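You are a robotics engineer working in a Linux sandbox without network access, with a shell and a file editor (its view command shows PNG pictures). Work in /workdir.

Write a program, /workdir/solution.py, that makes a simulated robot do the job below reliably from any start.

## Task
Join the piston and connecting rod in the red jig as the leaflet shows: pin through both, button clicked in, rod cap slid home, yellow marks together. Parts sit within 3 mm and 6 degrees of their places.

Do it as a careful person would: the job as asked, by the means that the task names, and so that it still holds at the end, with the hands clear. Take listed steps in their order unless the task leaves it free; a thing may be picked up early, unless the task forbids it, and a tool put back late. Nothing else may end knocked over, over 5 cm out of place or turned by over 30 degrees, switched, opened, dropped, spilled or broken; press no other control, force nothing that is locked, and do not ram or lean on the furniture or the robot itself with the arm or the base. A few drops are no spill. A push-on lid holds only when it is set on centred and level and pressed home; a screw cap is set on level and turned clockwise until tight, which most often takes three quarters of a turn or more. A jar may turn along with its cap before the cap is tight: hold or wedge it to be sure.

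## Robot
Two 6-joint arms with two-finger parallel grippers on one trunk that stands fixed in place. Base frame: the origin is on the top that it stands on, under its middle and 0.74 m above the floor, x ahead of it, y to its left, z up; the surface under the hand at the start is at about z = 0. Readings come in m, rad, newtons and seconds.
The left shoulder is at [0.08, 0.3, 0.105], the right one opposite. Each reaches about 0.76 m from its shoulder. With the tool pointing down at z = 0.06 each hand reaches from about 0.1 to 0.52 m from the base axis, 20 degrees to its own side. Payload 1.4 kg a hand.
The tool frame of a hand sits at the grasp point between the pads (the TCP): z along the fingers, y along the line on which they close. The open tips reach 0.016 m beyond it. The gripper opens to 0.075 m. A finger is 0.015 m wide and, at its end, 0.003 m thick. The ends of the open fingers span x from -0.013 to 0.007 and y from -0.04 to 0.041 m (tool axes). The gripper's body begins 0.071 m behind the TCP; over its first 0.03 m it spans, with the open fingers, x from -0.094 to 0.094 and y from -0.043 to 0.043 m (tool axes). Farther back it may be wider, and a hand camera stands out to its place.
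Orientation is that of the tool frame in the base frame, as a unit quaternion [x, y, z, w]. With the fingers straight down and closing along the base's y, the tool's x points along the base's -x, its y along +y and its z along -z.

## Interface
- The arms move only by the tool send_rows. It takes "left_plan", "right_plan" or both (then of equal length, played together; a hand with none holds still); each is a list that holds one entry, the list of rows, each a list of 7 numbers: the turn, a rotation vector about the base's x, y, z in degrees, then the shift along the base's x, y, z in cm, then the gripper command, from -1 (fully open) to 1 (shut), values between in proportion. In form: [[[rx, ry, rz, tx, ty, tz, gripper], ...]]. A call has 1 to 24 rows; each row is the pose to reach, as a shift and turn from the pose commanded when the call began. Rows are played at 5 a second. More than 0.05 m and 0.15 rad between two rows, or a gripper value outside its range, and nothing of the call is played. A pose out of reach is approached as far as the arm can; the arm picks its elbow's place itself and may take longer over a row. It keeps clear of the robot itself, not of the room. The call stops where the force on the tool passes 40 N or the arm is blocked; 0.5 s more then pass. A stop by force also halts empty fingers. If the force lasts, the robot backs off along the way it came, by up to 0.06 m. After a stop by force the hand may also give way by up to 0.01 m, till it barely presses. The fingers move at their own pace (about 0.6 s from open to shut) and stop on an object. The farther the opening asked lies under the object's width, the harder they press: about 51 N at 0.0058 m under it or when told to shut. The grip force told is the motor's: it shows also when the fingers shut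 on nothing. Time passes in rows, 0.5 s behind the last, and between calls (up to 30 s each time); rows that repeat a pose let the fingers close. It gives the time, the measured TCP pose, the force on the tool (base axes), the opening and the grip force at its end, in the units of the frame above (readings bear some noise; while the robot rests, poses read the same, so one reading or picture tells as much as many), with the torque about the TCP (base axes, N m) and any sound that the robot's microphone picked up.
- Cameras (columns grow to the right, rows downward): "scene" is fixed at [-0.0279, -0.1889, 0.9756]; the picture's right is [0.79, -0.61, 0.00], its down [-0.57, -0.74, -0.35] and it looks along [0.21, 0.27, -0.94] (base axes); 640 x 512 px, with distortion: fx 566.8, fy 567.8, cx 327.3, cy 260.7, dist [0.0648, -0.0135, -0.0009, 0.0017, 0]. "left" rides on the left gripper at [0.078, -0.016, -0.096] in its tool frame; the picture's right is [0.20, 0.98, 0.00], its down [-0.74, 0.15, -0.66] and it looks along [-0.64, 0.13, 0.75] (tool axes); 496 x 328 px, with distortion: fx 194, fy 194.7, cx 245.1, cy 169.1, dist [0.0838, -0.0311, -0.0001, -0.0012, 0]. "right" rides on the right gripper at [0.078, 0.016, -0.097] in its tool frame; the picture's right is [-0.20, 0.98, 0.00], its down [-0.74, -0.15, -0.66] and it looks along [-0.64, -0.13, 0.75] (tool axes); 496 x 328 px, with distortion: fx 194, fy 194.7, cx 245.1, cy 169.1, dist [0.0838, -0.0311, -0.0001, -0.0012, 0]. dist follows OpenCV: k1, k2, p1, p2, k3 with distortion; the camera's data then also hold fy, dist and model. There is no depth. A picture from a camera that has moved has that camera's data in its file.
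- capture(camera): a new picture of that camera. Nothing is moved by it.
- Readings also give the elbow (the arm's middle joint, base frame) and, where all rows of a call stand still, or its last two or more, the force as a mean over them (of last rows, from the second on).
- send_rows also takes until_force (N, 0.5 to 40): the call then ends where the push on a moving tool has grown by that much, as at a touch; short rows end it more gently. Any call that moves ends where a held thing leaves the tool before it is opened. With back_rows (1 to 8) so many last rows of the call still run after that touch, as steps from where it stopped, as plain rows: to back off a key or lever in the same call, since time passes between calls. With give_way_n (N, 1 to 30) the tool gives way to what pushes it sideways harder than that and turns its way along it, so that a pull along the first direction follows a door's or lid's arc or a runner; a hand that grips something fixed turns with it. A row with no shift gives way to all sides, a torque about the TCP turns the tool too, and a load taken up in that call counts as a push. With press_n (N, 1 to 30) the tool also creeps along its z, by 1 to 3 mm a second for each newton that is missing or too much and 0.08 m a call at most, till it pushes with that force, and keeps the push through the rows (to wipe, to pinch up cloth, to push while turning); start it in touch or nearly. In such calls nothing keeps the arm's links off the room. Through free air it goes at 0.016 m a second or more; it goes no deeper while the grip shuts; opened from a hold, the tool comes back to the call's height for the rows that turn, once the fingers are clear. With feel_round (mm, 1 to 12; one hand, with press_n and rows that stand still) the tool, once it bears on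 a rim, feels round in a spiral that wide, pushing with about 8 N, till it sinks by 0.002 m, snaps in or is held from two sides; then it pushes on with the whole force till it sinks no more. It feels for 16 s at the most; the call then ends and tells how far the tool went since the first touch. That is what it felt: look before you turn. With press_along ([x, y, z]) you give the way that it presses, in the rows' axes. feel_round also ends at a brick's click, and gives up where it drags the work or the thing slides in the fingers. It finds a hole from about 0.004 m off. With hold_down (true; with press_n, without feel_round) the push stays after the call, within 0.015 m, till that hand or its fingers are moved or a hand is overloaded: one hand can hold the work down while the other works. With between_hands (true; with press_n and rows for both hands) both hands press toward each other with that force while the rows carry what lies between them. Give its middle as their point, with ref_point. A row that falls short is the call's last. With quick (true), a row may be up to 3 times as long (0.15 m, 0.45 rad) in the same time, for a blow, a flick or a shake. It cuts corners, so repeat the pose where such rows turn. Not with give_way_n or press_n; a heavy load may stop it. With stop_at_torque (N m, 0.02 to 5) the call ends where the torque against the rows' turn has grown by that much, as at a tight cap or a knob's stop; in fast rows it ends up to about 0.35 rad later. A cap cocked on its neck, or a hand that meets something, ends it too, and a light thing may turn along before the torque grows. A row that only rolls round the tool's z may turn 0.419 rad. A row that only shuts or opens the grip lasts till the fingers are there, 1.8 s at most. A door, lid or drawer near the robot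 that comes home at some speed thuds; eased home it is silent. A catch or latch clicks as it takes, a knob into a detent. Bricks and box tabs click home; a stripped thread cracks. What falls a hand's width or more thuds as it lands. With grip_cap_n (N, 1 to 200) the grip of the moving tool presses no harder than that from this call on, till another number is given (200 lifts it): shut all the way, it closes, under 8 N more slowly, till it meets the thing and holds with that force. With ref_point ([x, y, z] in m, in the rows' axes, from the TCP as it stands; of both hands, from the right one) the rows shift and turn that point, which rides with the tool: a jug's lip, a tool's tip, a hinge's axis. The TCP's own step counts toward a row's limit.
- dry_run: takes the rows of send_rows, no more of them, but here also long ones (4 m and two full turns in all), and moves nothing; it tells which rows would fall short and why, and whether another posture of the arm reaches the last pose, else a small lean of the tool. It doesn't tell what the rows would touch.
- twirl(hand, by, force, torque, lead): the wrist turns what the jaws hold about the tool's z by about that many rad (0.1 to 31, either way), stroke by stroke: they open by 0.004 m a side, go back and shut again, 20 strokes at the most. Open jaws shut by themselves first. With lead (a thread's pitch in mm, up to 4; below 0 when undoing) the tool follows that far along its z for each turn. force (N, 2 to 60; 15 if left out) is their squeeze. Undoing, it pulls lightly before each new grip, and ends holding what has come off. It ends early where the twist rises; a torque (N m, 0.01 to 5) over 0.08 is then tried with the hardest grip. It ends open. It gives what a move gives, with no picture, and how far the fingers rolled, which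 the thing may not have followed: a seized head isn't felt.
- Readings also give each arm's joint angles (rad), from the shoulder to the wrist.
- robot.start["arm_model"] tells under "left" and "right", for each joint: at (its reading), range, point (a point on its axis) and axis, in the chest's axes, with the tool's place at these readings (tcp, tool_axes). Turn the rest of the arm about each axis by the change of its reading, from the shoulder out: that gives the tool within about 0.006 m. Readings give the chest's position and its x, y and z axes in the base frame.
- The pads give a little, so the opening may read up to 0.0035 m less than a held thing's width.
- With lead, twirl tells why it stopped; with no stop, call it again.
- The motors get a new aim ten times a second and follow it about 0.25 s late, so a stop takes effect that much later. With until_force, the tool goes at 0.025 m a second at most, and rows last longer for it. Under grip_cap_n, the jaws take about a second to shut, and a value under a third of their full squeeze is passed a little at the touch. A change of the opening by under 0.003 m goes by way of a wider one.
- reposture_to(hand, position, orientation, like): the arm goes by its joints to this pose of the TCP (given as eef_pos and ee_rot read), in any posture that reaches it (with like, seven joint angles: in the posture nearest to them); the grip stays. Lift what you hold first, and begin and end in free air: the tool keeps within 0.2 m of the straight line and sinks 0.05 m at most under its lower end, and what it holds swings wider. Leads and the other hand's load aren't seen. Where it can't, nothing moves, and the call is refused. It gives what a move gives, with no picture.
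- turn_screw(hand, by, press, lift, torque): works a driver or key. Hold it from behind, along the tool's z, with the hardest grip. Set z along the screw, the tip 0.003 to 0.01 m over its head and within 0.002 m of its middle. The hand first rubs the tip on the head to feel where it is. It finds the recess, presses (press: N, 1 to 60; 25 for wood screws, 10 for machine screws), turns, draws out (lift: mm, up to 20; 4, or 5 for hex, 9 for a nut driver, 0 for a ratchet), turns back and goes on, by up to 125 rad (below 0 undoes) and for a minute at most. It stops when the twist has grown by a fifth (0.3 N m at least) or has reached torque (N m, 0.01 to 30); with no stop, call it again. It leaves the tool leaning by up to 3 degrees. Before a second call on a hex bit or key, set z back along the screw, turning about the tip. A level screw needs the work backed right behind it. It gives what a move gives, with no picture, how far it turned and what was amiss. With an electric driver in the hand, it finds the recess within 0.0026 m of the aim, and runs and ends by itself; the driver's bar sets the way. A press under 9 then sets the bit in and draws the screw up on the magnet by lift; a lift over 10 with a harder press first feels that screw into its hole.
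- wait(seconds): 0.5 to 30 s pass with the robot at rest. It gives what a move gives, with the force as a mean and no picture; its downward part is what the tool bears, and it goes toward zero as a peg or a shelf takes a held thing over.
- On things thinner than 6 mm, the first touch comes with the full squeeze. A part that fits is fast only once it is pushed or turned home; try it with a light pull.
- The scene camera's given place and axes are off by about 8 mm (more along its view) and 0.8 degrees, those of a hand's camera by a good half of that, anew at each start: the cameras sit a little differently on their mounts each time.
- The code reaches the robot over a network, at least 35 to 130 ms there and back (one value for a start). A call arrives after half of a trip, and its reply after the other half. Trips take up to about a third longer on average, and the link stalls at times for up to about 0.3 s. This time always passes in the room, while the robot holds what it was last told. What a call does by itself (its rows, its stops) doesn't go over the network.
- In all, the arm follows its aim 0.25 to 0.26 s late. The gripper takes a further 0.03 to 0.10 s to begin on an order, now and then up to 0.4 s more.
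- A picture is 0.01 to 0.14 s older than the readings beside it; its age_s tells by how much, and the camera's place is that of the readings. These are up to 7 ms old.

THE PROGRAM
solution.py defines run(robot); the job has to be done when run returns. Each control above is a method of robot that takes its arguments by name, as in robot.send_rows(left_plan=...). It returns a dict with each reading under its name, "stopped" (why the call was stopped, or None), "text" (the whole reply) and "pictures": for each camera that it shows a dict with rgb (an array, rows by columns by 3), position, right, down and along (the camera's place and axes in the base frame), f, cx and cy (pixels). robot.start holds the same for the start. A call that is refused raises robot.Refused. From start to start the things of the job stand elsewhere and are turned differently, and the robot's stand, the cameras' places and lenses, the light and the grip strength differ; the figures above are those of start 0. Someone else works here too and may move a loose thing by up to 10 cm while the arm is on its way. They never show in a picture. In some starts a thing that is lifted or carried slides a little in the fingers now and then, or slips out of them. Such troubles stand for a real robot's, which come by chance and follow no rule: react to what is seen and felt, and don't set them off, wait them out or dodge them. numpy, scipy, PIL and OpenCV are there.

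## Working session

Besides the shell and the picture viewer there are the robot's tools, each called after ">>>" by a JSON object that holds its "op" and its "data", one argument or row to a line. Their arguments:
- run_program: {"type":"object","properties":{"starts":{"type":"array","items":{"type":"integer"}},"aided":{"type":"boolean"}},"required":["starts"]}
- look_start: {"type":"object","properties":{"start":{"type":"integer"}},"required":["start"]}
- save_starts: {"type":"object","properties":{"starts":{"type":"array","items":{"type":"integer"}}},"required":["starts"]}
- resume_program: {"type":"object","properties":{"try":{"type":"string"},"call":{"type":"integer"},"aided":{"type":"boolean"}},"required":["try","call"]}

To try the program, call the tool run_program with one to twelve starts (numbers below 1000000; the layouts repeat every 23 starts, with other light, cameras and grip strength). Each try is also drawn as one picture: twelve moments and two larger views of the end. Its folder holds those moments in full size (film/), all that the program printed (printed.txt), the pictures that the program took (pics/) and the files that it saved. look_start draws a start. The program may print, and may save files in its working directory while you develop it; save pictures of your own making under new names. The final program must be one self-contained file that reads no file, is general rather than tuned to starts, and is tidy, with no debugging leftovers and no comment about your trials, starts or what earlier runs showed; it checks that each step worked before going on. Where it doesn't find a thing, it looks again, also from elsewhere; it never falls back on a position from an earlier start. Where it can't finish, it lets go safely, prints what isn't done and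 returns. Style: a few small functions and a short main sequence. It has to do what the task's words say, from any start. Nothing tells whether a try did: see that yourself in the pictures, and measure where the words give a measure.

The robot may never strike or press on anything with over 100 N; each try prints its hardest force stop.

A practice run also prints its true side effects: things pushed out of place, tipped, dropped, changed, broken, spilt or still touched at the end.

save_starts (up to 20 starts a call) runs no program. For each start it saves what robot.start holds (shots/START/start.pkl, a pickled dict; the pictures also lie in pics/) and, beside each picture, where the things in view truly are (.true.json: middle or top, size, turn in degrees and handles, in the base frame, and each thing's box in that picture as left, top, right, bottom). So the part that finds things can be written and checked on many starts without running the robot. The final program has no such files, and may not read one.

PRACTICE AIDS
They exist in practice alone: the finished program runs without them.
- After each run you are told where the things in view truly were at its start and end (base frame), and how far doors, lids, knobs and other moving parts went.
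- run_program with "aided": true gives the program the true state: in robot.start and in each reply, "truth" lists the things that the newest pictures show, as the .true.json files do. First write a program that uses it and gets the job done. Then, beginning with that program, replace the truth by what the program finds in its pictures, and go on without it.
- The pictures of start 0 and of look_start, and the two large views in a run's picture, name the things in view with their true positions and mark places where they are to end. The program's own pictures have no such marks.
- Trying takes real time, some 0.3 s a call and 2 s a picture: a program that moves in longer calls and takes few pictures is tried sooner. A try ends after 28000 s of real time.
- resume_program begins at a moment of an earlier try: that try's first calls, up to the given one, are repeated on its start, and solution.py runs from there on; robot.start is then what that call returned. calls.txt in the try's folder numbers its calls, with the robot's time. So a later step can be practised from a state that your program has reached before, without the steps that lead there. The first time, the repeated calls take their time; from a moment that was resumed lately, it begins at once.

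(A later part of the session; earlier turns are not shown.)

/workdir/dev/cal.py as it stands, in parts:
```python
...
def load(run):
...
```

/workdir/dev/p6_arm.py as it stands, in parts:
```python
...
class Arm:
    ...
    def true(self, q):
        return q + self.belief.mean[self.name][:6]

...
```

```bash
cd /workdir/dev; cat p3_vision.py
```

```text
# ---------------------------------------------------------------- pictures

def ramp(value, low, high):
    return np.clip((value - low) / (high - low), 0, 1)


def sample(image, pixels):
    """Bilinear reading of an image at an (n, m, 2) array of pixels."""
    return cv2.remap(image, pixels.astype(np.float32), None, cv2.INTER_LINEAR, borderMode=cv2.BORDER_REPLICATE)


class View:
    """An undistorted picture, the pose of its camera and what is known to stand in its way."""

    def __init__(self, picture):
        self.focal = np.array([picture["f"], picture.get("fy", picture["f"])])
        self.centre = np.array([picture["cx"], picture["cy"]])
        self.size = np.array(picture["rgb"].shape[1::-1])
        K = np.array([[self.focal[0], 0, self.centre[0]], [0, self.focal[1], self.centre[1]], [0, 0, 1]])
        dist = np.asarray(picture.get("dist", np.zeros(5)), float)
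        source = cv2.initUndistortRectifyMap(K, dist, None, K, tuple(self.size), cv2.CV_32FC2)[0]
        self.rgb = cv2.remap(picture["rgb"].astype(np.float32), source, None, cv2.INTER_CUBIC).clip(0, 255)
        self.open = ((source > 1) & (source < self.size - 2)).all(axis=2).astype(np.uint8)
        axes = np.array([picture["right"], picture["down"], picture["along"]]).T
        self.T = pose(picture["position"], Rotation.from_matrix(axes).as_matrix())
        self.screens = []

    def project(self, points):
        local = carry(inv(self.T), points)
        return local[..., :2] / np.maximum(local[..., 2:], 0.005) * self.focal + self.centre

    def rays(self, pixels):
        flat = (np.asarray(pixels) - self.centre) / self.focal
        return unit(np.concatenate([flat, np.ones_like(flat[..., :1])], axis=-1) @ self.T[:3, :3].T)

    def ground(self, pixels, height):
        rays = self.rays(pixels)
        return self.T[:3, 3] + rays * (height - self.T[2, 3]) / np.minimum(rays[..., 2:], -0.01)

    def scale(self, point):
        """Pixels to the metre at a point."""
        return self.focal[0] / max((point - self.T[:3, 3]) @ self.T[:3, 2], 0.02)

    def cover(self, balls):
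        for ball in balls[(balls[:, :3] - self.T[:3, 3]) @ self.T[:3, 2] > 0.05]:
            middle = self.project(ball[:3]).clip(-9999, 9999).astype(int)
            cv2.circle(self.open, middle.tolist(), int((ball[3] + 0.012) * self.scale(ball[:3])), 0, -1)

    def shows(self, points, itself=None):
        """Which points are in the picture and behind nothing that is known."""
        pixels = self.project(points).round()
        seen = ((pixels >= 0) & (pixels < self.size)).all(axis=1) & ((points - self.T[:3, 3]) @ self.T[:3, 2] > 0.02)
        seen[seen] = self.open[pixels[seen, 1].astype(int), pixels[seen, 0].astype(int)] > 0
        for shape, T in self.screens:
            if shape is not itself and seen.any():
                back = inv(T)
                seen[seen] = ~shape.hides(carry(back, self.T[:3, 3]), carry(back, points[seen]), 0.8 * MM)
        return seen

    def bench_colours(self):
        """Samples of the bare bench in front of the arms."""
        grid = box(np.linspace(0.05, 0.45, 30), np.linspace(-0.5, 0.5, 75), [0])
        grid = np.vstack([grid[self.shows(grid)], grid[:1]])
        colours = sample(self.rgb, self.project(grid)[None])[0] + 1
        tint = np.log(colours[:, :2] / colours[:, 1:])
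        return colours[(np.abs(tint - (0.12, 0.25)) < 0.22).all(axis=1) & (colours[:, 1] > 0.6 * np.median(colours[:, 1]))]

    def balance(self, bench):
        """Scales the colours by those of the bench and maps how much each pixel is like each paint."""
        self.colour = (self.rgb / bench).astype(np.float32)
        r, g, b = cv2.split(np.log(cv2.GaussianBlur(self.colour, (0, 0), 0.6) + 0.06))
        light, warm, yellow = (r + g + b) / 3, r - g, g - b
        red = ramp(warm, 0.3, 0.8) * ramp(yellow, 0.25, 0.05)
        blue = ramp(yellow, -0.4, -0.65) * ramp(warm, -0.15, -0.35)
        brass = ramp(yellow, 0.15, 0.5) * ramp(warm, 0.45, 0.3)
        dark = ramp(light, -0.3, -0.8) * (1 - np.maximum(np.maximum(red, blue), brass))
        steel = ramp(yellow, -0.05, -0.2) * (1 - np.maximum(red, blue))
        pale = ramp(light, -0.15, 0.15) * ramp(yellow, -0.03, -0.13)
        self.paints = np.stack([red, blue, brass, dark, steel, np.maximum(steel, dark), pale, np.zeros_like(red)])
        return self


class Outline:
    """The edge points of a shape at pose T that a view shows."""

    def __init__(self, view, shape, T, most=400):
        eye = carry(inv(T), view.T[:3, 3])
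        sight = unit(eye - shape.at)
        a, b = (np.einsum("ij,ij->i", sight, face) for face in (shape.face_a, shape.face_b))
        rim = (a > 0) != (b > 0)
        chosen = np.flatnonzero((rim | shape.sharp & (np.minimum(a, b) > 0.12))
                                & (np.abs(np.einsum("ij,ij->i", sight, shape.along)) < 0.93))
        chosen = chosen[np.linspace(0, len(chosen) - 1, min(len(chosen), int(1.5 * most))).astype(int)]
        chosen = chosen[~shape.hides(eye, shape.at[chosen])]
        self.whole = len(chosen)
        self.index = chosen = chosen[view.shows(carry(T, shape.at[chosen]), shape)]
        self.local, self.paint = shape.at[chosen], shape.paint[chosen]
        facing = np.where((a > b)[:, None], shape.face_a, shape.face_b)[chosen]
        mirrors_bench = (self.paint == STEEL) & (facing @ T[2, :3] < 0.3)
        self.bounds = (rim | shape.painted)[chosen] & (self.paint != PLAIN) & ~mirrors_bench
        self.pixels = view.project(carry(T, self.local))
        along, out = (view.project(carry(T, self.local + 0.2 * MM * way[chosen])) - self.pixels
                      for way in (shape.along, shape.out))
        normal = unit(along) @ np.array([[0, 1], [-1, 0]])
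        self.normal = normal * np.where(np.einsum("ij,ij->i", normal, out) < 0, -1, 1)[:, None]

    def share(self):
        return len(self.index) / max(self.whole, 1)

    def rate(self, view, pixels, span):
        """How well the outline suits the picture at each of a stack of placings, looking a span to either side."""
        inner, outer = pixels - span * self.normal, pixels + span * self.normal
        a, b = sample(view.colour, inner), sample(view.colour, outer)
        contrast = np.linalg.norm(a - b, axis=2) / ((a + b).mean(axis=2) / 2 + 0.25)
        merit = 0.5 * contrast ** 2 / (contrast ** 2 + 0.2 ** 2)
        for paint in np.unique(self.paint[self.bounds]):
            rows = self.bounds & (self.paint == paint)
            merit[:, rows] += 0.5 * (sample(view.paints[paint], inner[:, rows]) - sample(view.paints[paint], outer[:, rows]))
        return (merit * sample(view.open, pixels)).sum(axis=1) / (0.7 * len(self.index) + 0.3 * self.whole)

    def match(self, view, reach):
        """Seeks the picture's edge along each normal; gives its offset in pixels and its strength."""
        offsets = np.arange(-reach - 2, reach + 2.1, 0.5)
        spots = self.pixels[:, None] + offsets[:, None] * self.normal[:, None]
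        aside = 0.8 * (self.normal @ np.array([[0, 1], [-1, 0]]))[:, None]
        colours = sum(sample(view.colour, spots + k * aside) for k in (-1, 0, 1)) / 3
        slope = np.linalg.norm(colours[:, 4:-2] - colours[:, 2:-4], axis=2)
        before, here, after = slope[:, :-2], slope[:, 1:-1], slope[:, 2:]
        contrast = here / (colours[:, 4:-4].mean(axis=2) + 0.25)
        strength = contrast ** 2 / (contrast ** 2 + 0.07 ** 2) * ((here >= before) & (here > after))
        for paint in np.unique(self.paint[self.bounds]):
            rows = self.bounds & (self.paint == paint)
            like = sample(view.paints[paint], spots[rows])
            strength[rows] *= 0.5 + 0.5 * np.clip(2 * (like[:, 1:-7] - like[:, 7:-1]), -0.7, 1)
        best = np.argmax(strength * np.exp(-(offsets[4:-4] / reach) ** 2), axis=1)
        before, here, after, strength = (v[np.arange(len(best)), best] for v in (before, here, after, strength))
        finer = 0.25 * (after - before) / np.maximum(2 * here - before - after, 1e-6)
        return offsets[4:-4][best] + finer.clip(-0.25, 0.25), strength

    def slopes(self, view, T):
        """How far each point moves along its normal for each of the six steps of moved(T, step)."""
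        points = carry(T, self.local)
        local = carry(inv(view.T), points)
        pull = self.normal * view.focal / local[:, 2:]
        pull = np.c_[pull, -(pull * local[:, :2]).sum(axis=1) / local[:, 2]] @ view.T[:3, :3].T
        return np.c_[pull, np.cross(points - T[:3, 3], pull)]


class Fit:
    """The pose of a shape, fitted to a view's edges from a start; doubt is the covariance of the guess."""

    def __init__(self, view, shape, guess, doubt, start, reaches=(4, 3, 2, 1.5)):
        self.T, firm = start, np.linalg.inv(doubt + 1e-10 * np.eye(6))
        self.score = self.shown = self.merit = self.surprise = 0.0
        for reach in reaches:
            line = Outline(view, shape, self.T)
            if len(line.index) < 12:
                return
            (offset, strength), slopes = line.match(view, reach), line.slopes(view, self.T)
            miss = offset
            for scale in np.array([0.6, 0.4, 0.25, 0.25]) * reach:
                weights = strength / (1 + (miss / scale) ** 2) ** 2
                self.weight = slopes.T @ (slopes * weights[:, None])
                step = np.linalg.solve(self.weight + firm, slopes.T @ (weights * offset) + firm @ gap(self.T, guess))
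                miss = offset - slopes @ step
            self.T = moved(self.T, step)
        self.score = np.mean(strength * np.exp(-(miss / 0.8) ** 2))
        self.shown = len(line.index) / line.whole
        step = gap(guess, self.T)
        self.pull, self.surprise = (self.weight + firm) @ step, step @ firm @ step
        self.merit = self.score * (0.5 + 0.5 * self.shown) - 0.002 * self.surprise


def locate(view, shape, guess, doubt, tries=3):
    """The best fit near a guess; the wider the doubt, the more starts are tried."""
    line, starts = Outline(view, shape, guess, 120), [guess]
    if len(line.index) > 11:
        slopes = line.slopes(view, guess)
        wide = np.sqrt(np.einsum("ij,jk,ik", slopes, doubt, slopes) / len(slopes))
        if wide > 1.2:
            span = np.clip(wide / 4, 1.5, 6)
            steps = DICE.multivariate_normal(np.zeros(6), 1.5 * doubt, int(min(5000, 60 * wide ** 2)), check_valid="ignore")
            points = carry(guess, line.local)
            points = points + steps[:, None, :3] + np.cross(steps[:, None, 3:], points - guess[:3, 3])
            best = np.argsort(-line.rate(view, view.project(points), span))[:tries]
            starts += [moved(guess, step) for step in steps[best]]
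    reaches = (4, 3, 2, 1.5) if len(starts) == 1 else (2 * span + 2, span + 2, 3, 2, 1.5)
    return max((Fit(view, shape, guess, doubt, start, reaches) for start in starts), key=lambda fit: fit.merit)


def blobs(view, kind, near, radius, count):
    """Pixels within a radius of a place where a blob of the kind's paint and size stands out."""
    pixels = np.stack(np.meshgrid(*(np.arange(0, n, 2) for n in view.size)), axis=-1).reshape(-1, 2)
    points = view.ground(pixels, kind.hearts[0, 2])
    far = np.linalg.norm(points - view.T[:3, 3], axis=1)
    inside = (np.linalg.norm(points[:, :2] - near[:2], axis=1) < radius) & (far < 0.003 * view.focal[0] + 0.3)
    pixels, points, far = pixels[inside], points[inside], far[inside]
    if not len(pixels):
        return []
    size = max(1.2, 0.3 * kind.size * view.focal[0] / np.percentile(far, 50))
    paint = view.paints[kind.paint] * view.open
    strength = (cv2.GaussianBlur(paint, (0, 0), size) - 0.7 * cv2.GaussianBlur(paint, (0, 0), 2.5 * size))
    peaks = (strength == cv2.dilate(strength, np.ones((5, 5)))) & (strength > 0.04)
    strength = cv2.dilate(strength * peaks, np.ones((2, 2)))[pixels[:, 1], pixels[:, 0]]
    order = np.argsort(-strength)[:np.count_nonzero(strength)]
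    return pixels[order[view.shows(points[order], kind.shape)][:count]]


def resting_doubt(name, T, shift=6, yaw=8):
    doubt = spread((shift, shift, 0.3), (1, 1, yaw) if name in PARTS else (0.1, 0.1, yaw))
    return doubt + spread(0, (18 if name == "piston" else 0, 0, 0), T)


def search(view, name, near, radius, count=3):
    """Fits of a thing that rests on the bench within a radius of a place, the best first."""
    kind, fits = KINDS[name], []
    for pixel in blobs(view, kind, near, radius, count):
        rated = []
        for rest, heart in zip(kind.rests, kind.hearts):
            T = moved(rest, view.ground(pixel, heart[2]) - heart)
            line, scale = Outline(view, kind.shape, T, 100), view.scale(T[:3, 3])
            if len(line.index) > max(11, 0.35 * line.whole):
                span = np.clip(0.07 * kind.size * scale, 1.5, 6)
                shifts = box(*[np.linspace(-1, 1, 9) * (0.35 * kind.size + 2 * MM)] * 2, [0])
                merits = line.rate(view, view.project(carry(T, line.local) + shifts[:, None]), span)
                rated.append((merits.max(), moved(T, shifts[merits.argmax()]), span))
        found = [Fit(view, kind.shape, T, resting_doubt(name, T) + swing(view.T[:3, 3], T, 1.5, 0.4), T,
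                     (2 * span + 2, span + 2, 3, 2, 1.5))
                 for _, T, span in sorted(rated, key=lambda row: -row[0])[:6]]
        fits += sorted(found, key=lambda fit: -fit.merit)[:1]
    return sorted(fits, key=lambda fit: -fit.merit)
```

```bash
cd /workdir/dev; cat p4_kin.py p5_belief.py p6_arm.py
```

```text
# ---------------------------------------------------------------- the arms' build

JOINTS = [0, 1, 3, 4, 5, 6]
LEAST = np.array([-2.583, -1.536, 0.035, -1.536, 0.035, -2.059])
MOST = np.array([3.019, 2.059, 3.054, 1.536, 3.107, 2.059])
UPPER, FORE, FORE_LIFT, KNUCKLE = 0.264, 0.245, 0.060, 0.0741
TOOL = pose((0.166, 0, -0.044), [(0, 0, 1), (0, 1, 0), (-1, 0, 0)])


def links(side, q):
    """Poses of the six links and the tool for joint angles q; side is 1 for the left arm, -1 for the right."""
    q = np.moveaxis(q, -1, 0)
    steps = (turns(2, -side * q[0], (0.06, 0.3 * side, 0.105)), turns(1, q[1], (0.02, 0, 0)),
             turns(1, q[2] - np.pi / 2, (0, 0, UPPER)), turns(1, q[3], (FORE, 0, FORE_LIFT)),
             turns(2, side * (q[4] - np.pi / 2), (KNUCKLE, 0, 0)), turns(0, -side * q[5]), TOOL)
    return list(itertools.accumulate(steps, np.matmul))


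def jacobian(side, q):
    frames = links(side, q)
    axes = np.array([sign * T[:3, k] for T, k, sign in zip(frames, (2, 1, 1, 1, 2, 0), (-side, 1, 1, 1, side, -side))])
    return np.vstack([np.cross(axes, [frames[6][:3, 3] - T[:3, 3] for T in frames[:6]]).T, axes.T])


def joints_for(side, tools):
    """Joint angles for a stack of tool poses; NaN where the arm is too short."""
    wrist = tools @ inv(TOOL)
    x, y, z = np.moveaxis(wrist[..., :3, 3] - (0.06, 0.3 * side, 0.105), -1, 0)
    bearing = np.arctan2(y, x)
    R = turns(2, -bearing) @ wrist
    pitch = np.pi / 2 - np.arctan2(R[..., 0, 0], -R[..., 2, 0])
    out, up = np.hypot(x, y) - 0.02 - KNUCKLE * np.cos(pitch), z + KNUCKLE * np.sin(pitch)
    far, fore = np.hypot(out, up), np.hypot(FORE, FORE_LIFT)
    with np.errstate(invalid="ignore"):
        shoulder = np.arctan2(out, up) - np.arccos((UPPER ** 2 + far ** 2 - fore ** 2) / (2 * UPPER * far))
        elbow = np.arccos((far ** 2 - UPPER ** 2 - fore ** 2) / (2 * UPPER * fore)) + np.arctan2(FORE_LIFT, FORE)
    return np.stack([-side * bearing, shoulder, elbow, pitch - shoulder - elbow + np.pi / 2,
                     np.pi / 2 + side * np.arcsin(R[..., 1, 0].clip(-1, 1)),
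                     side * np.arctan2(R[..., 1, 2], R[..., 1, 1])], axis=-1)


def beads(start, end, count):
    """A row of balls, each x, y, z and radius, from mm."""
    return np.linspace(start, end, count) * MM


LINK_BALLS = [beads((0, 0, -70, 45), (10, 0, 0, 48), 3),
              np.vstack([beads((0, 0, 40, 42), (0, 0, 190, 36), 5), beads((0, 0, 225, 48), (0, 0, 264, 50), 2)]),
              np.vstack([beads((25, 0, 30, 48), (60, 0, 60, 42), 2), beads((100, 0, 60, 32), (215, 0, 60, 32), 4)]),
              np.vstack([beads((0, 0, 0, 42), (40, 0, 45, 36), 2), beads((74, 0, 50, 38), (74, 0, 15, 38), 2)]),
              beads((0, 0, 0, 40), (60, 0, 0, 36), 3)]


def finger_balls():
    rows = [beads((-48, 9, -44, 9), (-64, 10, -52, 9), 2), beads((-80, 12, -61, 11), (0, 15, -58, 14), 5)]
    for z in (15.7, 10, 4, -3, -11, -21, -33, -45):
        low, high, thick = (np.interp(-z, -FINGER[:, 0], FINGER[:, k]) for k in (1, 2, 3))
        r = thick / 2
        rows.append(beads((low + r, r, min(z, 16 - r), r), (high - r, r, min(z, 16 - r), r), 3 + (z < 12)))
    return np.vstack(rows)


FINGER_BALLS = finger_balls()


def hand_balls(side, width):
    """The fingers, the gripper's body and the camera on its stalk, in the tool frame."""
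    finger = FINGER_BALLS + (0, width / 2, 0, 0)
    body = [beads((-78, y, -86, 19), (-8, y, -86, 19), 4) for y in (-28, 0, 28)]
    camera = beads((-5, -3 * side, -118, 12), (60, -13 * side, -110, 12), 4), beads(*[(85, -17 * side, -104, 21)] * 2, 1)
    return np.vstack([finger, finger * (1, -1, 1, 1), *body, *camera])


def place_balls(T, balls):
    """Balls that ride on a stack of poses."""
    centres = balls[:, :3] @ np.swapaxes(T[..., :3, :3], -1, -2) + T[..., None, :3, 3]
    return np.concatenate([centres, np.broadcast_to(balls[:, 3:], centres.shape[:-1] + (1,))], axis=-1)


def arm_balls(side, q, in_hand):
    frames = links(side, q)
    return np.concatenate([*map(place_balls, frames, LINK_BALLS), place_balls(frames[6], in_hand)], axis=-2)


# ---------------------------------------------------------------- belief

def nudged(value, step):
    return moved(value, step) if value.ndim == 2 else value + step


class Belief:
    """Kalman filter over named poses and vectors. A function of the means gives any pose that depends on them."""

    def __init__(self):
        self.mean, self.slots, self.cov = {}, {}, np.zeros((0, 0))

    def put(self, name, value, doubt, slopes=0):
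        """Sets a value; slopes tell how it depends on what was believed before."""
        known = len(self.cov)
        slot = self.slots.setdefault(name, np.arange(known, known + len(doubt)))
        change = np.eye(max(known, slot[-1] + 1), known)
        change[slot] = slopes
        self.mean[name], self.cov = value, change @ self.cov @ change.T
        self.cov[np.ix_(slot, slot)] += doubt

    def linearise(self, function):
        T, slopes = function(self.mean), np.zeros((6, len(self.cov)))
        for name, value in self.mean.items():
            def change(step):
                return gap(T, function({**self.mean, name: nudged(value, step * 1e-5)})) / 1e-5

            slot = self.slots[name]
            if np.abs(change(np.sqrt(np.arange(2, len(slot) + 2)))).max() > 1e-7:
                slopes[:, slot] = np.array([change(step) for step in np.eye(len(slot))]).T
        return T, slopes

    def derive(self, name, function, doubt):
        T, slopes = self.linearise(function)
        self.put(name, T, doubt, slopes)

    def loosen(self, name, doubt):
        self.cov[np.ix_(self.slots[name], self.slots[name])] += doubt

    def update(self, slopes, weight, pull, blur):
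        """Takes in a measurement in information form, made no sharper than the covariance blur."""
        soften = np.linalg.inv(np.eye(6) + weight @ blur)
        weight, pull, cross = soften @ weight, soften @ pull, self.cov @ slopes.T
        gain = cross @ np.linalg.inv(np.eye(6) + weight @ slopes @ cross)
        step, self.cov = gain @ pull, self.cov - gain @ weight @ cross.T
        self.cov = (self.cov + self.cov.T) / 2
        self.mean = {name: nudged(value, step[self.slots[name]]) for name, value in self.mean.items()}


# ---------------------------------------------------------------- one arm

class Setback(Exception):
    """A move or a step did not work out."""


STIFFNESS = np.array([80, 80, 80, 10, 10, 10.0])
FRICTION = np.array([7, 19, 20, 28, 23, 17]) * 1e-3

# How the true joints differ from their readings, as mean and doubt: a fixed offset, a sag under the hand's
# weight and some play for each, then the lean of the arm's foot.
FAULTS = np.array([(0, 0.017)] * 6 + [(0, 0), (0.025, 0.02), (0, 0.025), (0.12, 0.04), (0.11, 0.04), (0.05, 0.05)]
                  + [(-0.002, 0.002)] * 6 + [(0, 0.005)] * 2)
DRIFT = spread(1.2, 0.3)
FOLDED = np.array([0, -0.62, 1.78, 1.35, np.pi / 2, 0])


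def reading(reply, name):
    return pose(reply[f"{name}_eef_pos"], Rotation.from_quat(reply[f"{name}_ee_rot"]).as_matrix())


def eased(count):
    return (1 - np.cos(np.linspace(0, np.pi, count + 1)[1:, None])) / 2


class Arm:
    """Drives the soft joints of one arm: each is aimed past its goal by as much as friction holds it back."""

    def __init__(self, robot, name, belief):
        self.robot, self.name, self.belief, self.side = robot, name, belief, 1 if name == "left" else -1
        self.read(robot.start)
        self.aim, self.seen_at, self.heading = self.q.copy(), self.q.copy(), np.zeros(6)
        self.friction, self.bias = FRICTION.copy(), np.zeros(6)
        self.opening, self.held, self.weight, self.finger_fits = 0.075, None, 0.0, 0
        self.rest = np.r_[self.q[0], FOLDED[1:]]
        belief.put(name, FAULTS[:, 0], np.diag(FAULTS[:, 1] ** 2))
        belief.put(f"{name} drift", np.zeros(6), DRIFT)

    def read(self, reply):
        self.q = np.array(reply[f"{self.name}_joint angles"])[JOINTS]
        self.width, self.sound = reply[f"{self.name}_gripper_width"], reply["text"]

    def kinship(self, q):
        """How much of the error that is left over at the last look still holds at q."""
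        return np.exp(-np.sum((q - self.seen_at) ** 2) / (2 * 0.35 ** 2))

    def model(self, q):
        """The true pose of the tool at readings q, as a function of the belief."""
        slopes, kinship = jacobian(self.side, q), self.kinship(q)
        lever = -(slopes[:3] + np.cross(slopes[3:].T, -0.1 * links(self.side, q)[6][:3, 2]).T)[2]
        foot, terms = pose((0.06, 0.3 * self.side, 0)), np.array([np.ones(6), lever, self.heading])

        def tool(mean):
            faults = mean[self.name]
            T = links(self.side, q + (faults[:18].reshape(3, 6) * terms).sum(axis=0))[6]
            return moved(foot @ pose(turn=(*faults[18:], 0)) @ inv(foot) @ T, kinship * mean[f"{self.name} drift"])
        return tool

    def tool(self, q=None):
        return self.model(self.q if q is None else q)(self.belief.mean)

    def age_drift(self):
        name, kinship = f"{self.name} drift", self.kinship(self.q)
        slopes = kinship * np.eye(len(self.belief.cov))[self.belief.slots[name]]
        self.belief.put(name, kinship * self.belief.mean[name], (1 - kinship ** 2) * DRIFT + 0.01 * DRIFT, slopes)
        self.seen_at = self.q.copy()

    def true(self, q):
        return q + self.belief.mean[self.name][:6]

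    def readings(self, tools):
        """Roughly the readings for a stack of true tool poses."""
        return joints_for(self.side, tools) - self.belief.mean[self.name][:6]

    def joints(self, T):
        """The readings at which the tool truly has pose T."""
        q = joints_for(self.side, T)
        for _ in range(2):
            if np.isnan(q).any():
                raise Setback("out of reach")
            q = joints_for(self.side, T @ inv(self.tool(q)) @ links(self.side, q)[6])
        if not (slack(q) > 0.03):
            raise Setback("out of reach")
        return q

    def send(self, aims):
        """Plays the aims as rows, with more rows between them where they lie too far apart."""
        tools = [links(self.side, self.aim)[6]]
        for start, end in zip([self.aim, *aims], np.clip(aims, LEAST + 0.04, MOST - 0.04)):
            step = gap(tools[-1], links(self.side, end)[6])
            count = 1 + int(max(np.linalg.norm(step[:3]) / 0.04, np.linalg.norm(step[3:]) / 0.125))
            tools += list(links(self.side, np.linspace(start, end, count + 1)[1:])[6])
        self.aim = end
        for k in range(0, len(tools) - 1, 24):
            steps = [gap(tools[k], T) for T in tools[k + 1:k + 25]]
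            rows = [[*(step[3:] / DEG), *(100 * step[:3]), float(np.clip(1 - self.opening / 0.0375, -1, 1))] for step in steps]
            reply = self.robot.send_rows(**{f"{self.name}_plan": [rows]})
            self.read(reply)
            if reply["stopped"] or any("out of reach" in key for key in reply):
                self.aim = self.q.copy()
                raise Setback(f"the {self.name} arm was held up: {reply['stopped'] or 'out of reach'}")

    def load(self, q, force):
        """How far the aim must lie past q for the hand to carry its load and push with a force."""
        return jacobian(self.side, q)[:3].T @ (force + self.weight * Z) / STIFFNESS

    def follow(self, path, force=np.zeros(3), free=True):
        """Moves along a path of readings; a free move also teaches the joints' friction."""
        start, last, aim, aims = self.q, self.q, self.aim - self.load(self.q, np.zeros(3)), []
        for q in path:
            going = np.abs(q - last) > 0.002
            self.heading = np.where(going, np.sign(q - last), self.heading)
            last = np.where(going, q, last)
            aim = np.where(going, q + self.bias + self.friction * self.heading, aim)
            aims.append(aim + self.load(q, force))
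        self.send(aims + aims[-1:])
        if free:
            short = np.where(np.abs(self.q - start) > 0.01, last - self.q, 0).clip(-0.02, 0.02)
            self.bias = self.bias + 0.3 * short
            self.friction = np.clip(self.friction + 0.25 * short * self.heading, 0.5 * FRICTION, 2 * FRICTION)

    def sweep(self, postures):
        """Goes through postures on straight lines of the joints, easing into each."""
        path = [self.q]
        for q in postures:
            path += list(path[-1] + (q - path[-1]) * eased(3 + int(np.abs(q - path[-1]).max() / 0.085)))
        self.follow(path[1:])

    def glide(self, T, speed=0.04):
        """Goes to a pose on a straight line."""
        start = self.tool()
        step = gap(start, T)
        count = 2 + int(max(np.linalg.norm(step[:3]) / (0.2 * speed), np.linalg.norm(step[3:]) / 0.06))
        self.follow([self.joints(moved(start, step * share)) for share in eased(count)])

    def grip(self, opening):
        self.opening = opening
        self.send([self.aim] * 5)


def slack(q):
    """How far the joints are from their ends."""
    return np.nan_to_num(np.minimum(q - LEAST, MOST - q).min(axis=-1), nan=-1)
```

```bash
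cd /workdir/dev; cat p7_cell.py p8_find.py; cat lib.py rec.py ../solution.py show.py t10.py
```

```text
# ---------------------------------------------------------------- the work cell: what is where, and what is in the way

DOWN = pose(turn=np.diag([-1, 1, -1.0]))


class Cell:
    def __init__(self, robot):
        self.robot, self.belief = robot, Belief()
        self.arms = [Arm(robot, name, self.belief) for name in ("left", "right")]
        self.known, self.fixed, self.views, self.bench = [], [], [], {}
        pictures = robot.start["pictures"]
        T = View(pictures["scene"]).T
        self.belief.put("scene camera", T, spread((6, 6, 14), 0.7, T))
        for arm in self.arms:
            mount = inv(links(arm.side, arm.q)[6]) @ View(pictures[arm.name]).T
            self.belief.put(f"{arm.name} camera", mount, spread((3, 3, 7), 0.4, mount))

    def holder(self, name):
        return next((arm for arm in self.arms if arm.held == name), None)

    def model(self, name):
        """The pose of a thing in the base frame, as a function of the belief."""
        arm = self.holder(name)
        tool = arm.model(arm.q) if arm else lambda mean: FLAT
        return lambda mean: tool(mean) @ mean[name]

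    def where(self, name):
        return self.model(name)(self.belief.mean)

    def forget(self, name):
        if name in self.known:
            self.known.remove(name)

    def bodies(self, without=()):
        """Shapes and poses of the things that are known, and of what stands behind the jig."""
        bodies = [(KINDS[name].shape, self.where(name)) for name in self.known if name not in without]
        return bodies + [(FIXTURES, FLAT)] + [(BACKDROP, self.where("jig")) for _ in {"jig"} & set(self.known)]

    # ---- seeing

    def look(self, arm=None):
        """Takes a picture with a hand's camera or the scene camera and corrects the belief by it."""
        camera = arm.name if arm else "scene"
        view = View(self.robot.capture(camera=camera)["pictures"][camera])
        view.arm, view.fits, view.finds = arm, {}, {}
        if arm:
            arm.age_drift()
            view.open[int(view.centre[1] + 0.28 * view.focal[1]):] = 0
        tool = arm.model(arm.q) if arm else lambda mean: FLAT
        view.eye = lambda mean: tool(mean) @ mean[f"{camera} camera"]
        self.frame(view)
        for other in self.arms:
            balls = arm_balls(other.side, other.true(other.q), hand_balls(other.side, other.width))
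            view.cover(balls[:10] if other is arm else balls)
        samples = self.bench[camera] = self.bench.get(camera, [])[-9:] + [view.bench_colours()]
        view.balance(np.median(np.vstack(samples + [view.rgb[view.size[1] // 4, ::50]]), axis=0))
        if arm and arm.finger_fits < 4 and arm.width > 0.074:
            self.fit_fingers(view, tool)
        for name in list(self.known):
            self.track(view, name)
        self.views.append(view)
        return view

    def frame(self, view):
        """Gives a view the pose and the screens that are believed now."""
        view.T, view.screens = view.eye(self.belief.mean), self.bodies()
        if view.arm:
            view.screens.append((fingers_shape(round(view.arm.width / MM), True), view.arm.tool()))

    def measure(self, view, shape, model, blur, doubt=0):
        """Fits a shape where the belief puts it; gives the fit and the call that takes it in."""
        eye = view.T
        guess, slopes = self.belief.linearise(lambda mean: eye @ inv(view.eye(mean)) @ model(mean))
        blur = spread(blur, blur) + swing(eye[:3, 3], guess, 0, 0.05)
        fit = locate(view, shape, guess, slopes @ self.belief.cov @ slopes.T + blur + doubt)

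        def accept():
            self.belief.update(slopes, fit.weight, fit.pull, blur)
            self.frame(view)
        return fit, accept

    def fit_fingers(self, view, tool):
        view.screens.pop()
        fit, accept = self.measure(view, fingers_shape(75, False), tool, 0.4)
        view.fits["fingers"] = fit
        if fit.score > 0.55:
            view.arm.finger_fits += 1
            accept()
        self.frame(view)

    def track(self, view, name):
        """Corrects the belief by how a known thing looks in a view, allowing for a part having shifted."""
        kind, T, arm = KINDS[name], self.where(name), self.holder(name)
        line = Outline(view, kind.shape, T, 100)
        if len(line.index) < max(15, 0.2 * line.whole) or kind.size * view.scale(T[:3, 3]) < (9 if name in PARTS else 0):
            return
        fit, accept = self.measure(view, kind.shape, self.model(name), kind.blur)
        if name in PARTS and (fit.score < kind.sure + 0.15 or fit.surprise > 12):
            shift = spread((4, 0.3, 4), (1, 7, 1)) if arm else resting_doubt(name, T, 4, 5)
            frame = np.kron(np.eye(2), arm.tool()[:3, :3] if arm else np.eye(3))
            wider = self.measure(view, kind.shape, self.model(name), kind.blur, frame @ shift @ frame.T)
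            if wider[0].score > max(fit.score + 0.08, kind.sure) or fit.surprise > 12 and fit.score > kind.sure:
                self.belief.loosen(name, shift)
                fit, accept = wider
        view.fits[name] = fit
        if fit.score > kind.sure:
            accept()

    def adopt(self, view, name, T, doubt):
        """Takes a thing to be about at T if the view bears it out."""
        self.belief.put(name, T, doubt)
        self.known.append(name)
        self.track(view, name)
        if not self.sees(view, name):
            self.forget(name)
        return name in self.known

    @staticmethod
    def sees(view, name):
        return name in view.fits and view.fits[name].score > KINDS[name].sure

    # ---- keeping clear

    def room(self, arm, q, width=None, without=(), floor=0.0):
        """The least free distance around an arm and what it holds, for each of a stack of postures."""
        in_hand = hand_balls(arm.side, arm.width if width is None else width)
        if width is None and arm.held:
            points = carry(self.belief.mean[arm.held], KINDS[arm.held].shape.at)
            in_hand = np.vstack([in_hand, np.pad(points[::len(points) // 50], ((0, 0), (0, 1)), constant_values=2 * MM)])
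        balls = arm_balls(arm.side, arm.true(q), in_hand)
        trunk, balls = balls[..., :8, :], balls[..., 4:, :]
        centres, room = balls[..., :3], balls[..., 2] - floor
        for shape, T in self.bodies((arm.held, *without)):
            near = np.linalg.norm(centres - carry(T, shape.middle), axis=-1) < shape.radius + balls[..., 3] + 0.04
            room[near] = np.minimum(room[near], shape.distance(carry(inv(T), centres[near])))
        other = self.arms[arm is self.arms[0]]
        other = arm_balls(other.side, other.rest, hand_balls(other.side, 0.075)[::6] + (0, 0, 0, 0.015))
        bulky = balls[..., -len(in_hand) - 3:, :][..., ::2, :]
        return np.minimum.reduce([(room - balls[..., 3]).min(axis=-1), apart(bulky, trunk), apart(balls[..., ::2, :], other)])

    def travel(self, arm, goal, without=()):
        """Takes an arm to a posture on a way that keeps well clear of everything."""
        def cost(vias):
            ends = [np.broadcast_to(q, (len(vias), 1, 6)) for q in (arm.q, goal)]
            corners = np.concatenate([ends[0], vias, ends[1]], axis=1)
            lengths = np.linalg.norm(np.diff(corners, axis=1) * (1, 1, 1, 0.5, 0.5, 0.3), axis=2)
            path = np.linspace(corners[:, :-1], corners[:, 1:], 12, axis=2)
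            room = self.room(arm, path, None, without, 0.04)
            tight = np.maximum(0.03 - room, 0) ** 2 + 0.01 * (slack(path) < 0.02)
            return (lengths * (1 + 8000 * tight.mean(axis=2))).sum(axis=1), lengths.sum(axis=1)

        best = np.linspace(arm.q, goal, 4)[1:3]
        (least,), (length,) = cost(best[None])
        postures = [goal]
        if least > 1.15 * length + 0.05:
            for width in (0.5, 0.4, 0.3, 0.2, 0.15, 0.1, 0.06):
                vias = best + width * (DICE.normal(size=(24, 1, 6)) + DICE.normal(size=(24, 2, 6))) * (0.7, 0.5, 0.5, 0.6, 0.4, 0.4)
                vias = np.clip(vias, LEAST + 0.1, MOST - 0.1)
                costs = cost(vias)[0]
                if costs.min() < least:
                    least, best = costs.min(), vias[costs.argmin()]
                    postures = [*best, goal]
        corners = np.array([arm.q, *postures])
        room = self.room(arm, np.linspace(corners[:-1], corners[1:], 25, axis=1).reshape(-1, 6), None, without)
        if room.min() < min(room[0], room[-1], 0.008) - 0.004:
            raise Setback(f"no clear way for the {arm.name} arm")
        arm.sweep(postures)

    def use(self, arm):
        """Parks the other arm."""
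        other = self.arms[arm is self.arms[0]]
        if np.abs(other.q - other.rest).max() > 0.1:
            self.travel(other, other.rest)
        return arm

    def choose_rests(self):
        """Picks for each arm a folded posture well away from the jig."""
        for arm in self.arms:
            postures = np.array([(turn, *FOLDED[1:]) for turn in np.linspace(-1.6, 1.6, 17)])
            tools = links(arm.side, postures)[6][:, :3, 3]
            away = np.minimum(np.linalg.norm((tools - carry(self.where("jig"), (0.07, 0, 0)))[:, :2], axis=1), 0.42)
            room = np.minimum(self.room(arm, postures), 0.04)
            arm.rest = postures[np.argmax(away + 12 * room - 0.03 * np.abs(postures[:, 0]))]

    def look_at(self, point, distance=0.2, arms=None):
        """Brings a hand's camera to a fresh viewpoint of a point and looks."""
        options = []
        for arm in arms or [arm for arm in self.arms if not arm.held]:
            bearing = np.arctan2(point[1] - 0.3 * arm.side, point[0] - 0.06)
            leans = np.array(list(itertools.product((0, 12, 24, 36, 50), (-25, 0, 25), range(-90, 91, 30)))) * DEG
            tools = turns(2, bearing) @ turns(1, -leans[:, 0]) @ turns(0, leans[:, 1]) @ DOWN @ turns(2, leans[:, 2])
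            cameras = tools @ self.belief.mean[f"{arm.name} camera"]
            sights = cameras[:, :3, :3] @ unit((0, -0.42, 1))
            eyes = point - distance * sights
            tools[:, :3, 3] = eyes - cameras[:, :3, 3]
            postures = arm.readings(tools)
            fit = slack(postures) > 0.1
            fit[fit] = self.room(arm, postures[fit], floor=0.04) > 0.02
            stale = sum(np.exp(-np.sum((eyes - view.T[:3, 3]) ** 2, axis=1) / 0.07 ** 2) for view in self.views[-8:])
            costs = 3 * (1 + sights[:, 2]) + stale + 0.15 * np.linalg.norm(postures - arm.q, axis=1)
            options += [(costs[k], arm, postures[k], eyes[k]) for k in np.flatnonzero(fit)]
        for _, arm, q, eye in sorted(options, key=lambda option: option[0]):
            aim = (point + 0.04 * unit(eye - point))[None]
            if not any(shape.hides(carry(inv(T), eye), carry(inv(T), aim))[0] for shape, T in self.bodies(PARTS)):
                self.travel(self.use(arm), q)
                return self.look(arm)
        return None


def apart(balls, others):
    gaps = np.linalg.norm(balls[..., :, None, :3] - others[..., None, :, :3], axis=-1)
    return (gaps - balls[..., :, None, 3] - others[..., None, :, 3]).min(axis=(-1, -2))


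# ---------------------------------------------------------------- finding things

# Where the furniture stands from the jig, and the doubt about it (mm, degrees).
FURNITURE = {"cradle": ((-215, 25, 0), (25, 8, 0.3), 1.5), "sockets": ((360, -8, 0), (25, 8, 0.3), 1.5),
             "leaflet": ((70, 225, 0), (110, 30, 0.3), 7)}


def adopt_furniture(cell, view):
    if "jig" not in cell.known:
        for fit in search(view, "jig", np.array([0.3, 0, 0]), 0.45, 2)[:1]:
            if fit.shown > 0.6:
                cell.adopt(view, "jig", fit.T, spread((25, 25, 0.2), (0.05, 0.05, 2)))
    for name, (place, shift, yaw) in FURNITURE.items():
        if "jig" in cell.known and name not in cell.known:
            T = cell.where("jig") @ pose(np.array(place) * MM)
            if Outline(view, KINDS[name].shape, T).share() > 0.45:
                cell.adopt(view, name, T, spread(shift, (0.1, 0.1, yaw), T))


def survey(cell):
    """Folds the arms, finds the furniture and lets each hand's camera learn its errors on the jig."""
    for arm in cell.arms:
        arm.sweep([arm.rest])
    for turn in (0, 0.5, 0.9):
        for arm in cell.arms * (turn > 0):
            arm.sweep([np.r_[turn * (arm is cell.arms[0] or turn < 0.6), FOLDED[1:]]])
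        for camera in (None, *cell.arms):
            if not {"jig", "leaflet"} <= set(cell.known):
                adopt_furniture(cell, cell.look(camera))
    if "jig" not in cell.known:
        raise Setback("the red jig is nowhere to be seen")
    cell.choose_rests()
    for arm in cell.arms:
        for along in (0.07, 0.07 - 0.1 * arm.side, 0.07 + 0.05 * arm.side):
            view = cell.look_at(carry(cell.where("jig"), (along, 0, 0.03)), 0.25, [arm])
            if view:
                adopt_furniture(cell, view)
import glob,pickle,json,time,sys,os
for _f in sorted(glob.glob('/workdir/dev/p[0-9]*.py')): exec(compile(open(_f).read(),_f,'exec'))
np.set_printoptions(precision=3,suppress=True,linewidth=170)
"development aids: logs of calls, views and moves"
from lib import *
import lib, traceback
class Recorder:
    def __init__(s,robot): s.robot=robot; s.start=robot.start; s.Refused=robot.Refused; s.log=[('start',{},robot.start)]
    def __getattr__(s,k):
        def call(**kw):
            r=getattr(s.robot,k)(**kw); s.log.append((k,kw,r)); return r
        return call
LOOKS=[]; MOVES=[]
_look=Cell.look
def look(cell,arm=None):
    t=time.process_time(); v=_look(cell,arm); r=cell.robot.log[-1][2]; cam=arm.name if arm else 'scene'
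    LOOKS.append(dict(call=len(cell.robot.log)-1,cam=cam,pic=r['pictures'][cam],T=v.T.copy(),open=v.open.copy(),bench=(v.rgb/np.maximum(v.colour,1e-6))[v.colour.min(2)>.1][0],
        things={n:cell.where(n) for n in cell.known},truth=r.get('truth'),fits={n:(f.score,f.shown,f.surprise,f.T) for n,f in v.fits.items()},
        arms={a.name:dict(q=a.q.copy(),aim=a.aim.copy(),heading=a.heading.copy(),width=a.width,tool=a.tool(),held=a.held) for a in cell.arms},mean={k:m.copy() for k,m in cell.belief.mean.items()}))
    note(f"look {len(LOOKS)-1} {cam} call {len(cell.robot.log)-1} cpu {time.process_time()-t:.1f} "+' '.join(f'{n[:4]}={f.score:.2f}/{f.shown:.1f}/{f.surprise:.0f}' for n,f in v.fits.items()))
    return v
Cell.look=look
_follow=Arm.follow
def follow(a,path,*k,**kw):
    q0=a.q.copy(); b,fr=a.bias.copy(),a.friction.copy(); r=_follow(a,path,*k,**kw)
    MOVES.append(dict(arm=a.name,q0=q0,goal=np.array(path[-1]),prev=np.array(path[max(-4,-len(path))]),q=a.q.copy(),aim=a.aim.copy(),heading=a.heading.copy(),n=len(path),bias=b,friction=fr,weight=a.weight,args=(k,kw),call=len(a.robot.log)-1))
    return r
Arm.follow=follow
def note(*a):
    with open('notes.txt','a') as f: print(*a,file=f)
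lib.note=note
def guarded(job):
    def run(robot):
        robot=Recorder(robot)
        try: job(robot)
        except Exception as e: note(traceback.format_exc()); print('EXC',repr(e)[:200])
        pickle.dump(dict(looks=LOOKS,moves=MOVES,start=robot.start,calls=[(k,kw,{a:b for a,b in r.items() if a!='pictures'}) for k,kw,r in robot.log]),open('rec.pkl','wb'))
        LOOKS.clear(); MOVES.clear()
    return run
import sys; sys.path.insert(0,'/workdir/dev')
from rec import *
@guarded
def run(robot):
    cell=Cell(robot); survey(cell); J=cell.where('jig')
    for u,v in ((-.28,.1),(-.28,-.1),(-.03,-.12),(.07,.12),(.2,-.12),(.35,.1),(.45,-.12)):
        view=cell.look_at(carry(cell.where('jig'),(u,v,0)),.26)
        if view: adopt_furniture(cell,view)
        else: note('no view',u,v)
    for a in cell.arms: cell.use(a)
    cell.look(); print(cell.known)
"show.py run [look indices] : pictures with the believed things drawn in"
from cal import *
def rec(run): return pickle.load(open(f'/workdir/runs/{run}/rec.pkl','rb'))
def remake(l):
    v=View(l['pic']); v.T=l['T']; v.open=l['open']; v.balance(l['bench'])
    v.screens=[(KINDS[n].shape,T) for n,T in l['things'].items()]+[(FIXTURES,FLAT)]+([(BACKDROP,l['things']['jig'])] if 'jig' in l['things'] else [])
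    if l['cam']!='scene': a=l['arms'][l['cam']]; v.screens.append((fingers_shape(round(a['width']/MM),True),a['tool']))
    return v
if __name__=='__main__':
    R=rec(sys.argv[1]); sc=float(sys.argv[2]); ids=[int(a) for a in sys.argv[3:]] or range(len(R['looks'])); ims=[]
    for i in ids:
        l=R['looks'][i]; v=remake(l); it=[s for s in v.screens if s[0] not in (FIXTURES,BACKDROP)]
        if l['cam']=='scene': ims.append(cv2.resize(draw(v,it,sc,None,False),None,fx=.62,fy=.62,interpolation=cv2.INTER_AREA) if len(ids)>2 else draw(v,it,sc,None,False))
        else:
            im=draw(v,it,sc); ims.append(im[int(90*sc):] if sc<3 else im[int(100*sc):,int(130*sc):int(370*sc)])
    sheet(ims,int(1990//ims[-1].shape[1]),labels=list(ids))
from show import *
NAMES={'piston':'piston','rod':'connecting rod','pin':'gudgeon pin','button':'pin button','cap':'rod cap'}
def tru(l,n):
    t=l['truth']; t=t['things'] if isinstance(t,dict) else t
    return next((x for x in t or [] if x['name']==NAMES[n]),None)
if __name__=='__main__':
  for run in sys.argv[1:]:
    R=rec(run)
    E=np.array([(m['goal']-m['q'])*m['heading'] for m in R['moves']])*1000; print('short mrad',E.mean(0),E.std(0)); print(R['moves'][-1]['friction']*1000,R['moves'][-1]['bias']*1000)
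    print({k:(v*1000).round() for k,v in R['looks'][-1]['mean'].items() if k in('left','right')})
    J=R['looks'][-1]['things']; print({n:(carry(inv(J['jig']),T[:3,3])*1000).round() for n,T in J.items()},J['jig'][:3,3])
    for i,l in enumerate(R['looks']):
        if 'jig' not in l['things']: continue
        v=remake(l); out=f"{i:2d} {l['cam'][0]} "; t0=time.time()
        for n in PARTS:
            F=search(v,n,carry(l['things']['jig'],[.07,0,0]),.55); t=tru(l,n)
            out+=f'| {n[:3]}'+('* ' if t else '  ')
            for f in F[:2]:
                e=np.linalg.norm(carry(f.T,KINDS[n].shape.middle)-t['centre'])*1000 if t else 999
                if f.merit>.28 or e<15: out+=f"{f.merit:.2f}/{f.shown:.1f}"+(f"e{e:.0f} " if e<40 else 'X ')
        print(out,f'{time.time()-t0:.0f}s')
```

View /workdir/start0/pics/000_scene.png

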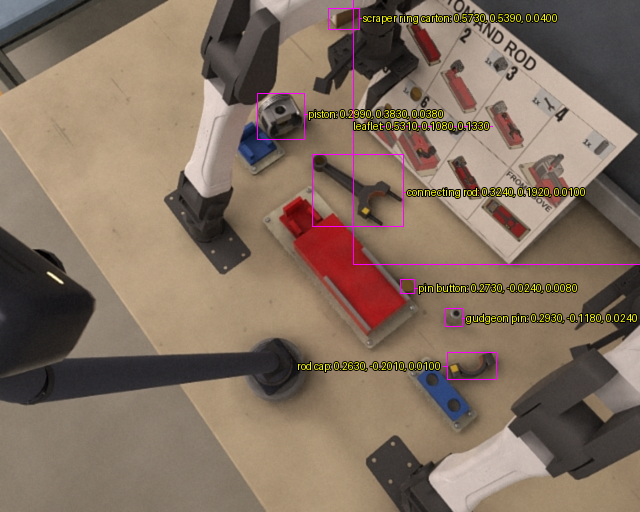

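```bash
cd /workdir/dev; cat cal.py | head -50; cat sheet.py; python show.py 013_start12 1.3; ls ../shots/0 ../shots/0/pics; python -c "
import json,glob
print(json.load(open(glob.glob('../shots/0/pics/*scene*.true.json')[0])))"
```

```text
from lib import *
from scipy.spatial import cKDTree
from scipy.optimize import least_squares
def draw(view,items,sc=2,crop=None,flip=True,match=0):
    im=np.clip(view.colour*np.array([190,170,135]),0,255).astype(np.uint8)[...,::-1]
    if crop is None: x0,y0,x1,y1=0,0,*view.size
    else:
        c=view.project(np.array(crop[0])[None])[0].round().astype(int); h=crop[1]; x0,y0,x1,y1=c[0]-h,c[1]-h,c[0]+h,c[1]+h
    M=np.array([[sc,0,-(x0-.5)*sc-.5],[0,sc,-(y0-.5)*sc-.5]],float)
    im=cv2.warpAffine(np.ascontiguousarray(im),M,(int((x1-x0)*sc),int((y1-y0)*sc)),flags=cv2.INTER_CUBIC)
    for k,(s,T) in enumerate(items):
        o=Outline(view,s,T,2000)
        for p in o.pixels@M[:,:2].T+M[:,2]:
            cv2.circle(im,tuple((p*16).round().astype(int)),12 if sc>=3 else 4,[(0,255,0),(255,255,0),(255,0,255),(0,255,255),(255,128,0)][k%5],-1,cv2.LINE_8,4)
    return im[::-1,::-1].copy() if flip else im
def sheet(ims,cols,out='/workdir/v/a.png',labels=None):
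    h=max(i.shape[0] for i in ims); w=max(i.shape[1] for i in ims)
    M=np.zeros((h*((len(ims)+cols-1)//cols),w*min(cols,len(ims)),3),np.uint8)
    for k,i in enumerate(ims):
        i=i.copy(); cv2.putText(i,str(labels[k] if labels else k),(3,14),0,.5,(0,255,255),1); M[k//cols*h:k//cols*h+i.shape[0],k%cols*w:k%cols*w+i.shape[1]]=i
    cv2.imwrite(out,M)
def load(run):
    L,R=pickle.load(open(f'/workdir/runs/{run}/shots.pkl','rb')); out=[]
    for n,S in (('left',L),('right',R)):
        vs=[View(p) for p in S]
        if not vs: continue
        cs=[]
        for v in vs:
            try: cs.append(v.bench_colour())
            except Exception: pass
        b=np.nanmedian(cs,axis=0)
        for v,p in zip(vs,S): v.balance(b); v.p=p; v.arm=n; v.T0=v.T.copy(); out.append(v)
    return out
def truths(s):
    t=json.load(open(f'/workdir/shots/{s%23}/pics/000_scene.true.json'))['things']; return {x['name']:x for x in t}
def dpoints(build,P,keys,d=0.05):
    base=build(P); out=[]
    f=lambda s:np.c_[s.at*1000,s.out*5]
    for k in keys:
        s=build({**P,k:P[k]+d}); j=cKDTree(f(s)).query(f(base))[1]
        v=(s.at[j]-base.at); v-=s.along[j]*(v*s.along[j]).sum(1)[:,None]; v/=d
        v[np.linalg.norm(v,axis=1)>3e-3]=0; out.append(v)
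    return base,np.stack(out,-1)
def bundle(build,P,keys,obs,reaches=(4,3,2,1.5,1.5),prior=3.0):
    "obs: list of dict(view,T,guess,doubt); refines model numbers P[keys] and each T"
    P=dict(P); P0=dict(P); n=len(keys)
    for reach in reaches:
        shape,D=dpoints(build,P,keys); data=[]
        for o in obs:
            v=o['view']; l=Outline(v,shape,o['T'],1500); off,st=l.match(v,reach); J=l.slopes(v,o['T'])
import sys
from PIL import Image, ImageDraw
# usage: sheet.py out cols scale rot180 files...
out,cols,sc,rot=sys.argv[1],int(sys.argv[2]),float(sys.argv[3]),int(sys.argv[4]); fs=sys.argv[5:]
ims=[]
for f in fs:
    crop=None
    if ':' in f: f,c=f.split(':'); crop=tuple(map(int,c.split(',')))
    im=Image.open(f).convert('RGB')
    if crop: im=im.crop(crop)
    if rot: im=im.rotate(180)
    im=im.resize((int(im.width*sc),int(im.height*sc)),Image.LANCZOS)
    ImageDraw.Draw(im).text((3,3),f.split('/')[-1],fill=(255,255,0)); ims.append(im)
w=max(i.width for i in ims); h=max(i.height for i in ims)
M=Image.new('RGB',(w*min(cols,len(ims)),h*((len(ims)+cols-1)//cols)))
for k,i in enumerate(ims): M.paste(i,((k%cols)*w,(k//cols)*h))
M.save(out)
../shots/0:
pics
start.pkl

../shots/0/pics:
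000_left.json
000_left.png
000_left.true.json
000_right.json
000_right.png
000_right.true.json
000_scene.json
000_scene.png
000_scene.true.json
{'time_s': 0.0, 'things': [{'name': 'piston', 'centre': [0.299, 0.383, 0.038], 'size': [0.05, 0.077, 0.077], 'yaw': -102.0, 'tilt': 1, 'foot_top_z': [-0.001, 0.077], 'box': [257, 93, 304, 139]}, {'name': 'connecting rod', 'centre': [0.324, 0.192, 0.01], 'size': [0.187, 0.076, 0.02], 'yaw': -76.0, 'tilt': 0, 'foot_top_z': [0.0, 0.02], 'box': [312, 154, 403, 226]}, {'name': 'gudgeon pin', 'centre': [0.293, -0.118, 0.024], 'size': [0.019, 0.019, 0.048], 'yaw': 116.0, 'tilt': 0, 'foot_top_z': [0.0, 0.048], 'box': [445, 308, 462, 326]}, {'name': 'rod cap', 'centre': [0.263, -0.201, 0.01], 'size': [0.029, 0.076, 0.02], 'yaw': -110.0, 'tilt': 0, 'foot_top_z': [0.0, 0.02], 'box': [447, 352, 496, 379]}, {'name': 'pin button', 'centre': [0.273, -0.024, 0.008], 'size': [0.023, 0.023, 0.015], 'yaw': 71.0, 'tilt': 3, 'foot_top_z': [0.0, 0.016], 'box': [400, 279, 414, 293]}, {'name': 'rod nut carton', 'centre': [0.563, -0.349, 0.027], 'size': [0.066, 0.067, 0.053], 'yaw': -88.0, 'tilt': 0, 'foot_top_z': [0.0, 0.053]}, {'name': 'leaflet', 'centre': [0.531, 0.108, 0.133], 'size': [0.42, 0.193, 0.265], 'yaw': -88.0, 'tilt': 0, 'foot_top_z': [0.0, 0.265], 'box': [353, -7, 641, 264]}, {'name': 'rod nut carton', 'centre': [0.574, -0.437, 0.027], 'size': [0.066, 0.067, 0.053], 'yaw': -87.0, 'tilt': 0, 'foot_top_z': [0.0, 0.053]}, {'name': 'rod nut carton', 'centre': [0.558, -0.525, 0.027], 'size': [0.066, 0.067, 0.053], 'yaw': -86.0, 'tilt': 0, 'foot_top_z': [0.0, 0.053]}, {'name': 'scraper ring carton', 'centre': [0.573, 0.539, 0.04], 'size': [0.071, 0.064, 0.08], 'yaw': -96.0, 'tilt': 0, 'foot_top_z': [0.0, 0.08], 'box': [328, 8, 359, 29]}, {'name':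 'scraper ring carton', 'centre': [0.573, 0.632, 0.04], 'size': [0.071, 0.064, 0.08], 'yaw': -86.0, 'tilt': 0, 'foot_top_z': [0.0, 0.08]}]}
```

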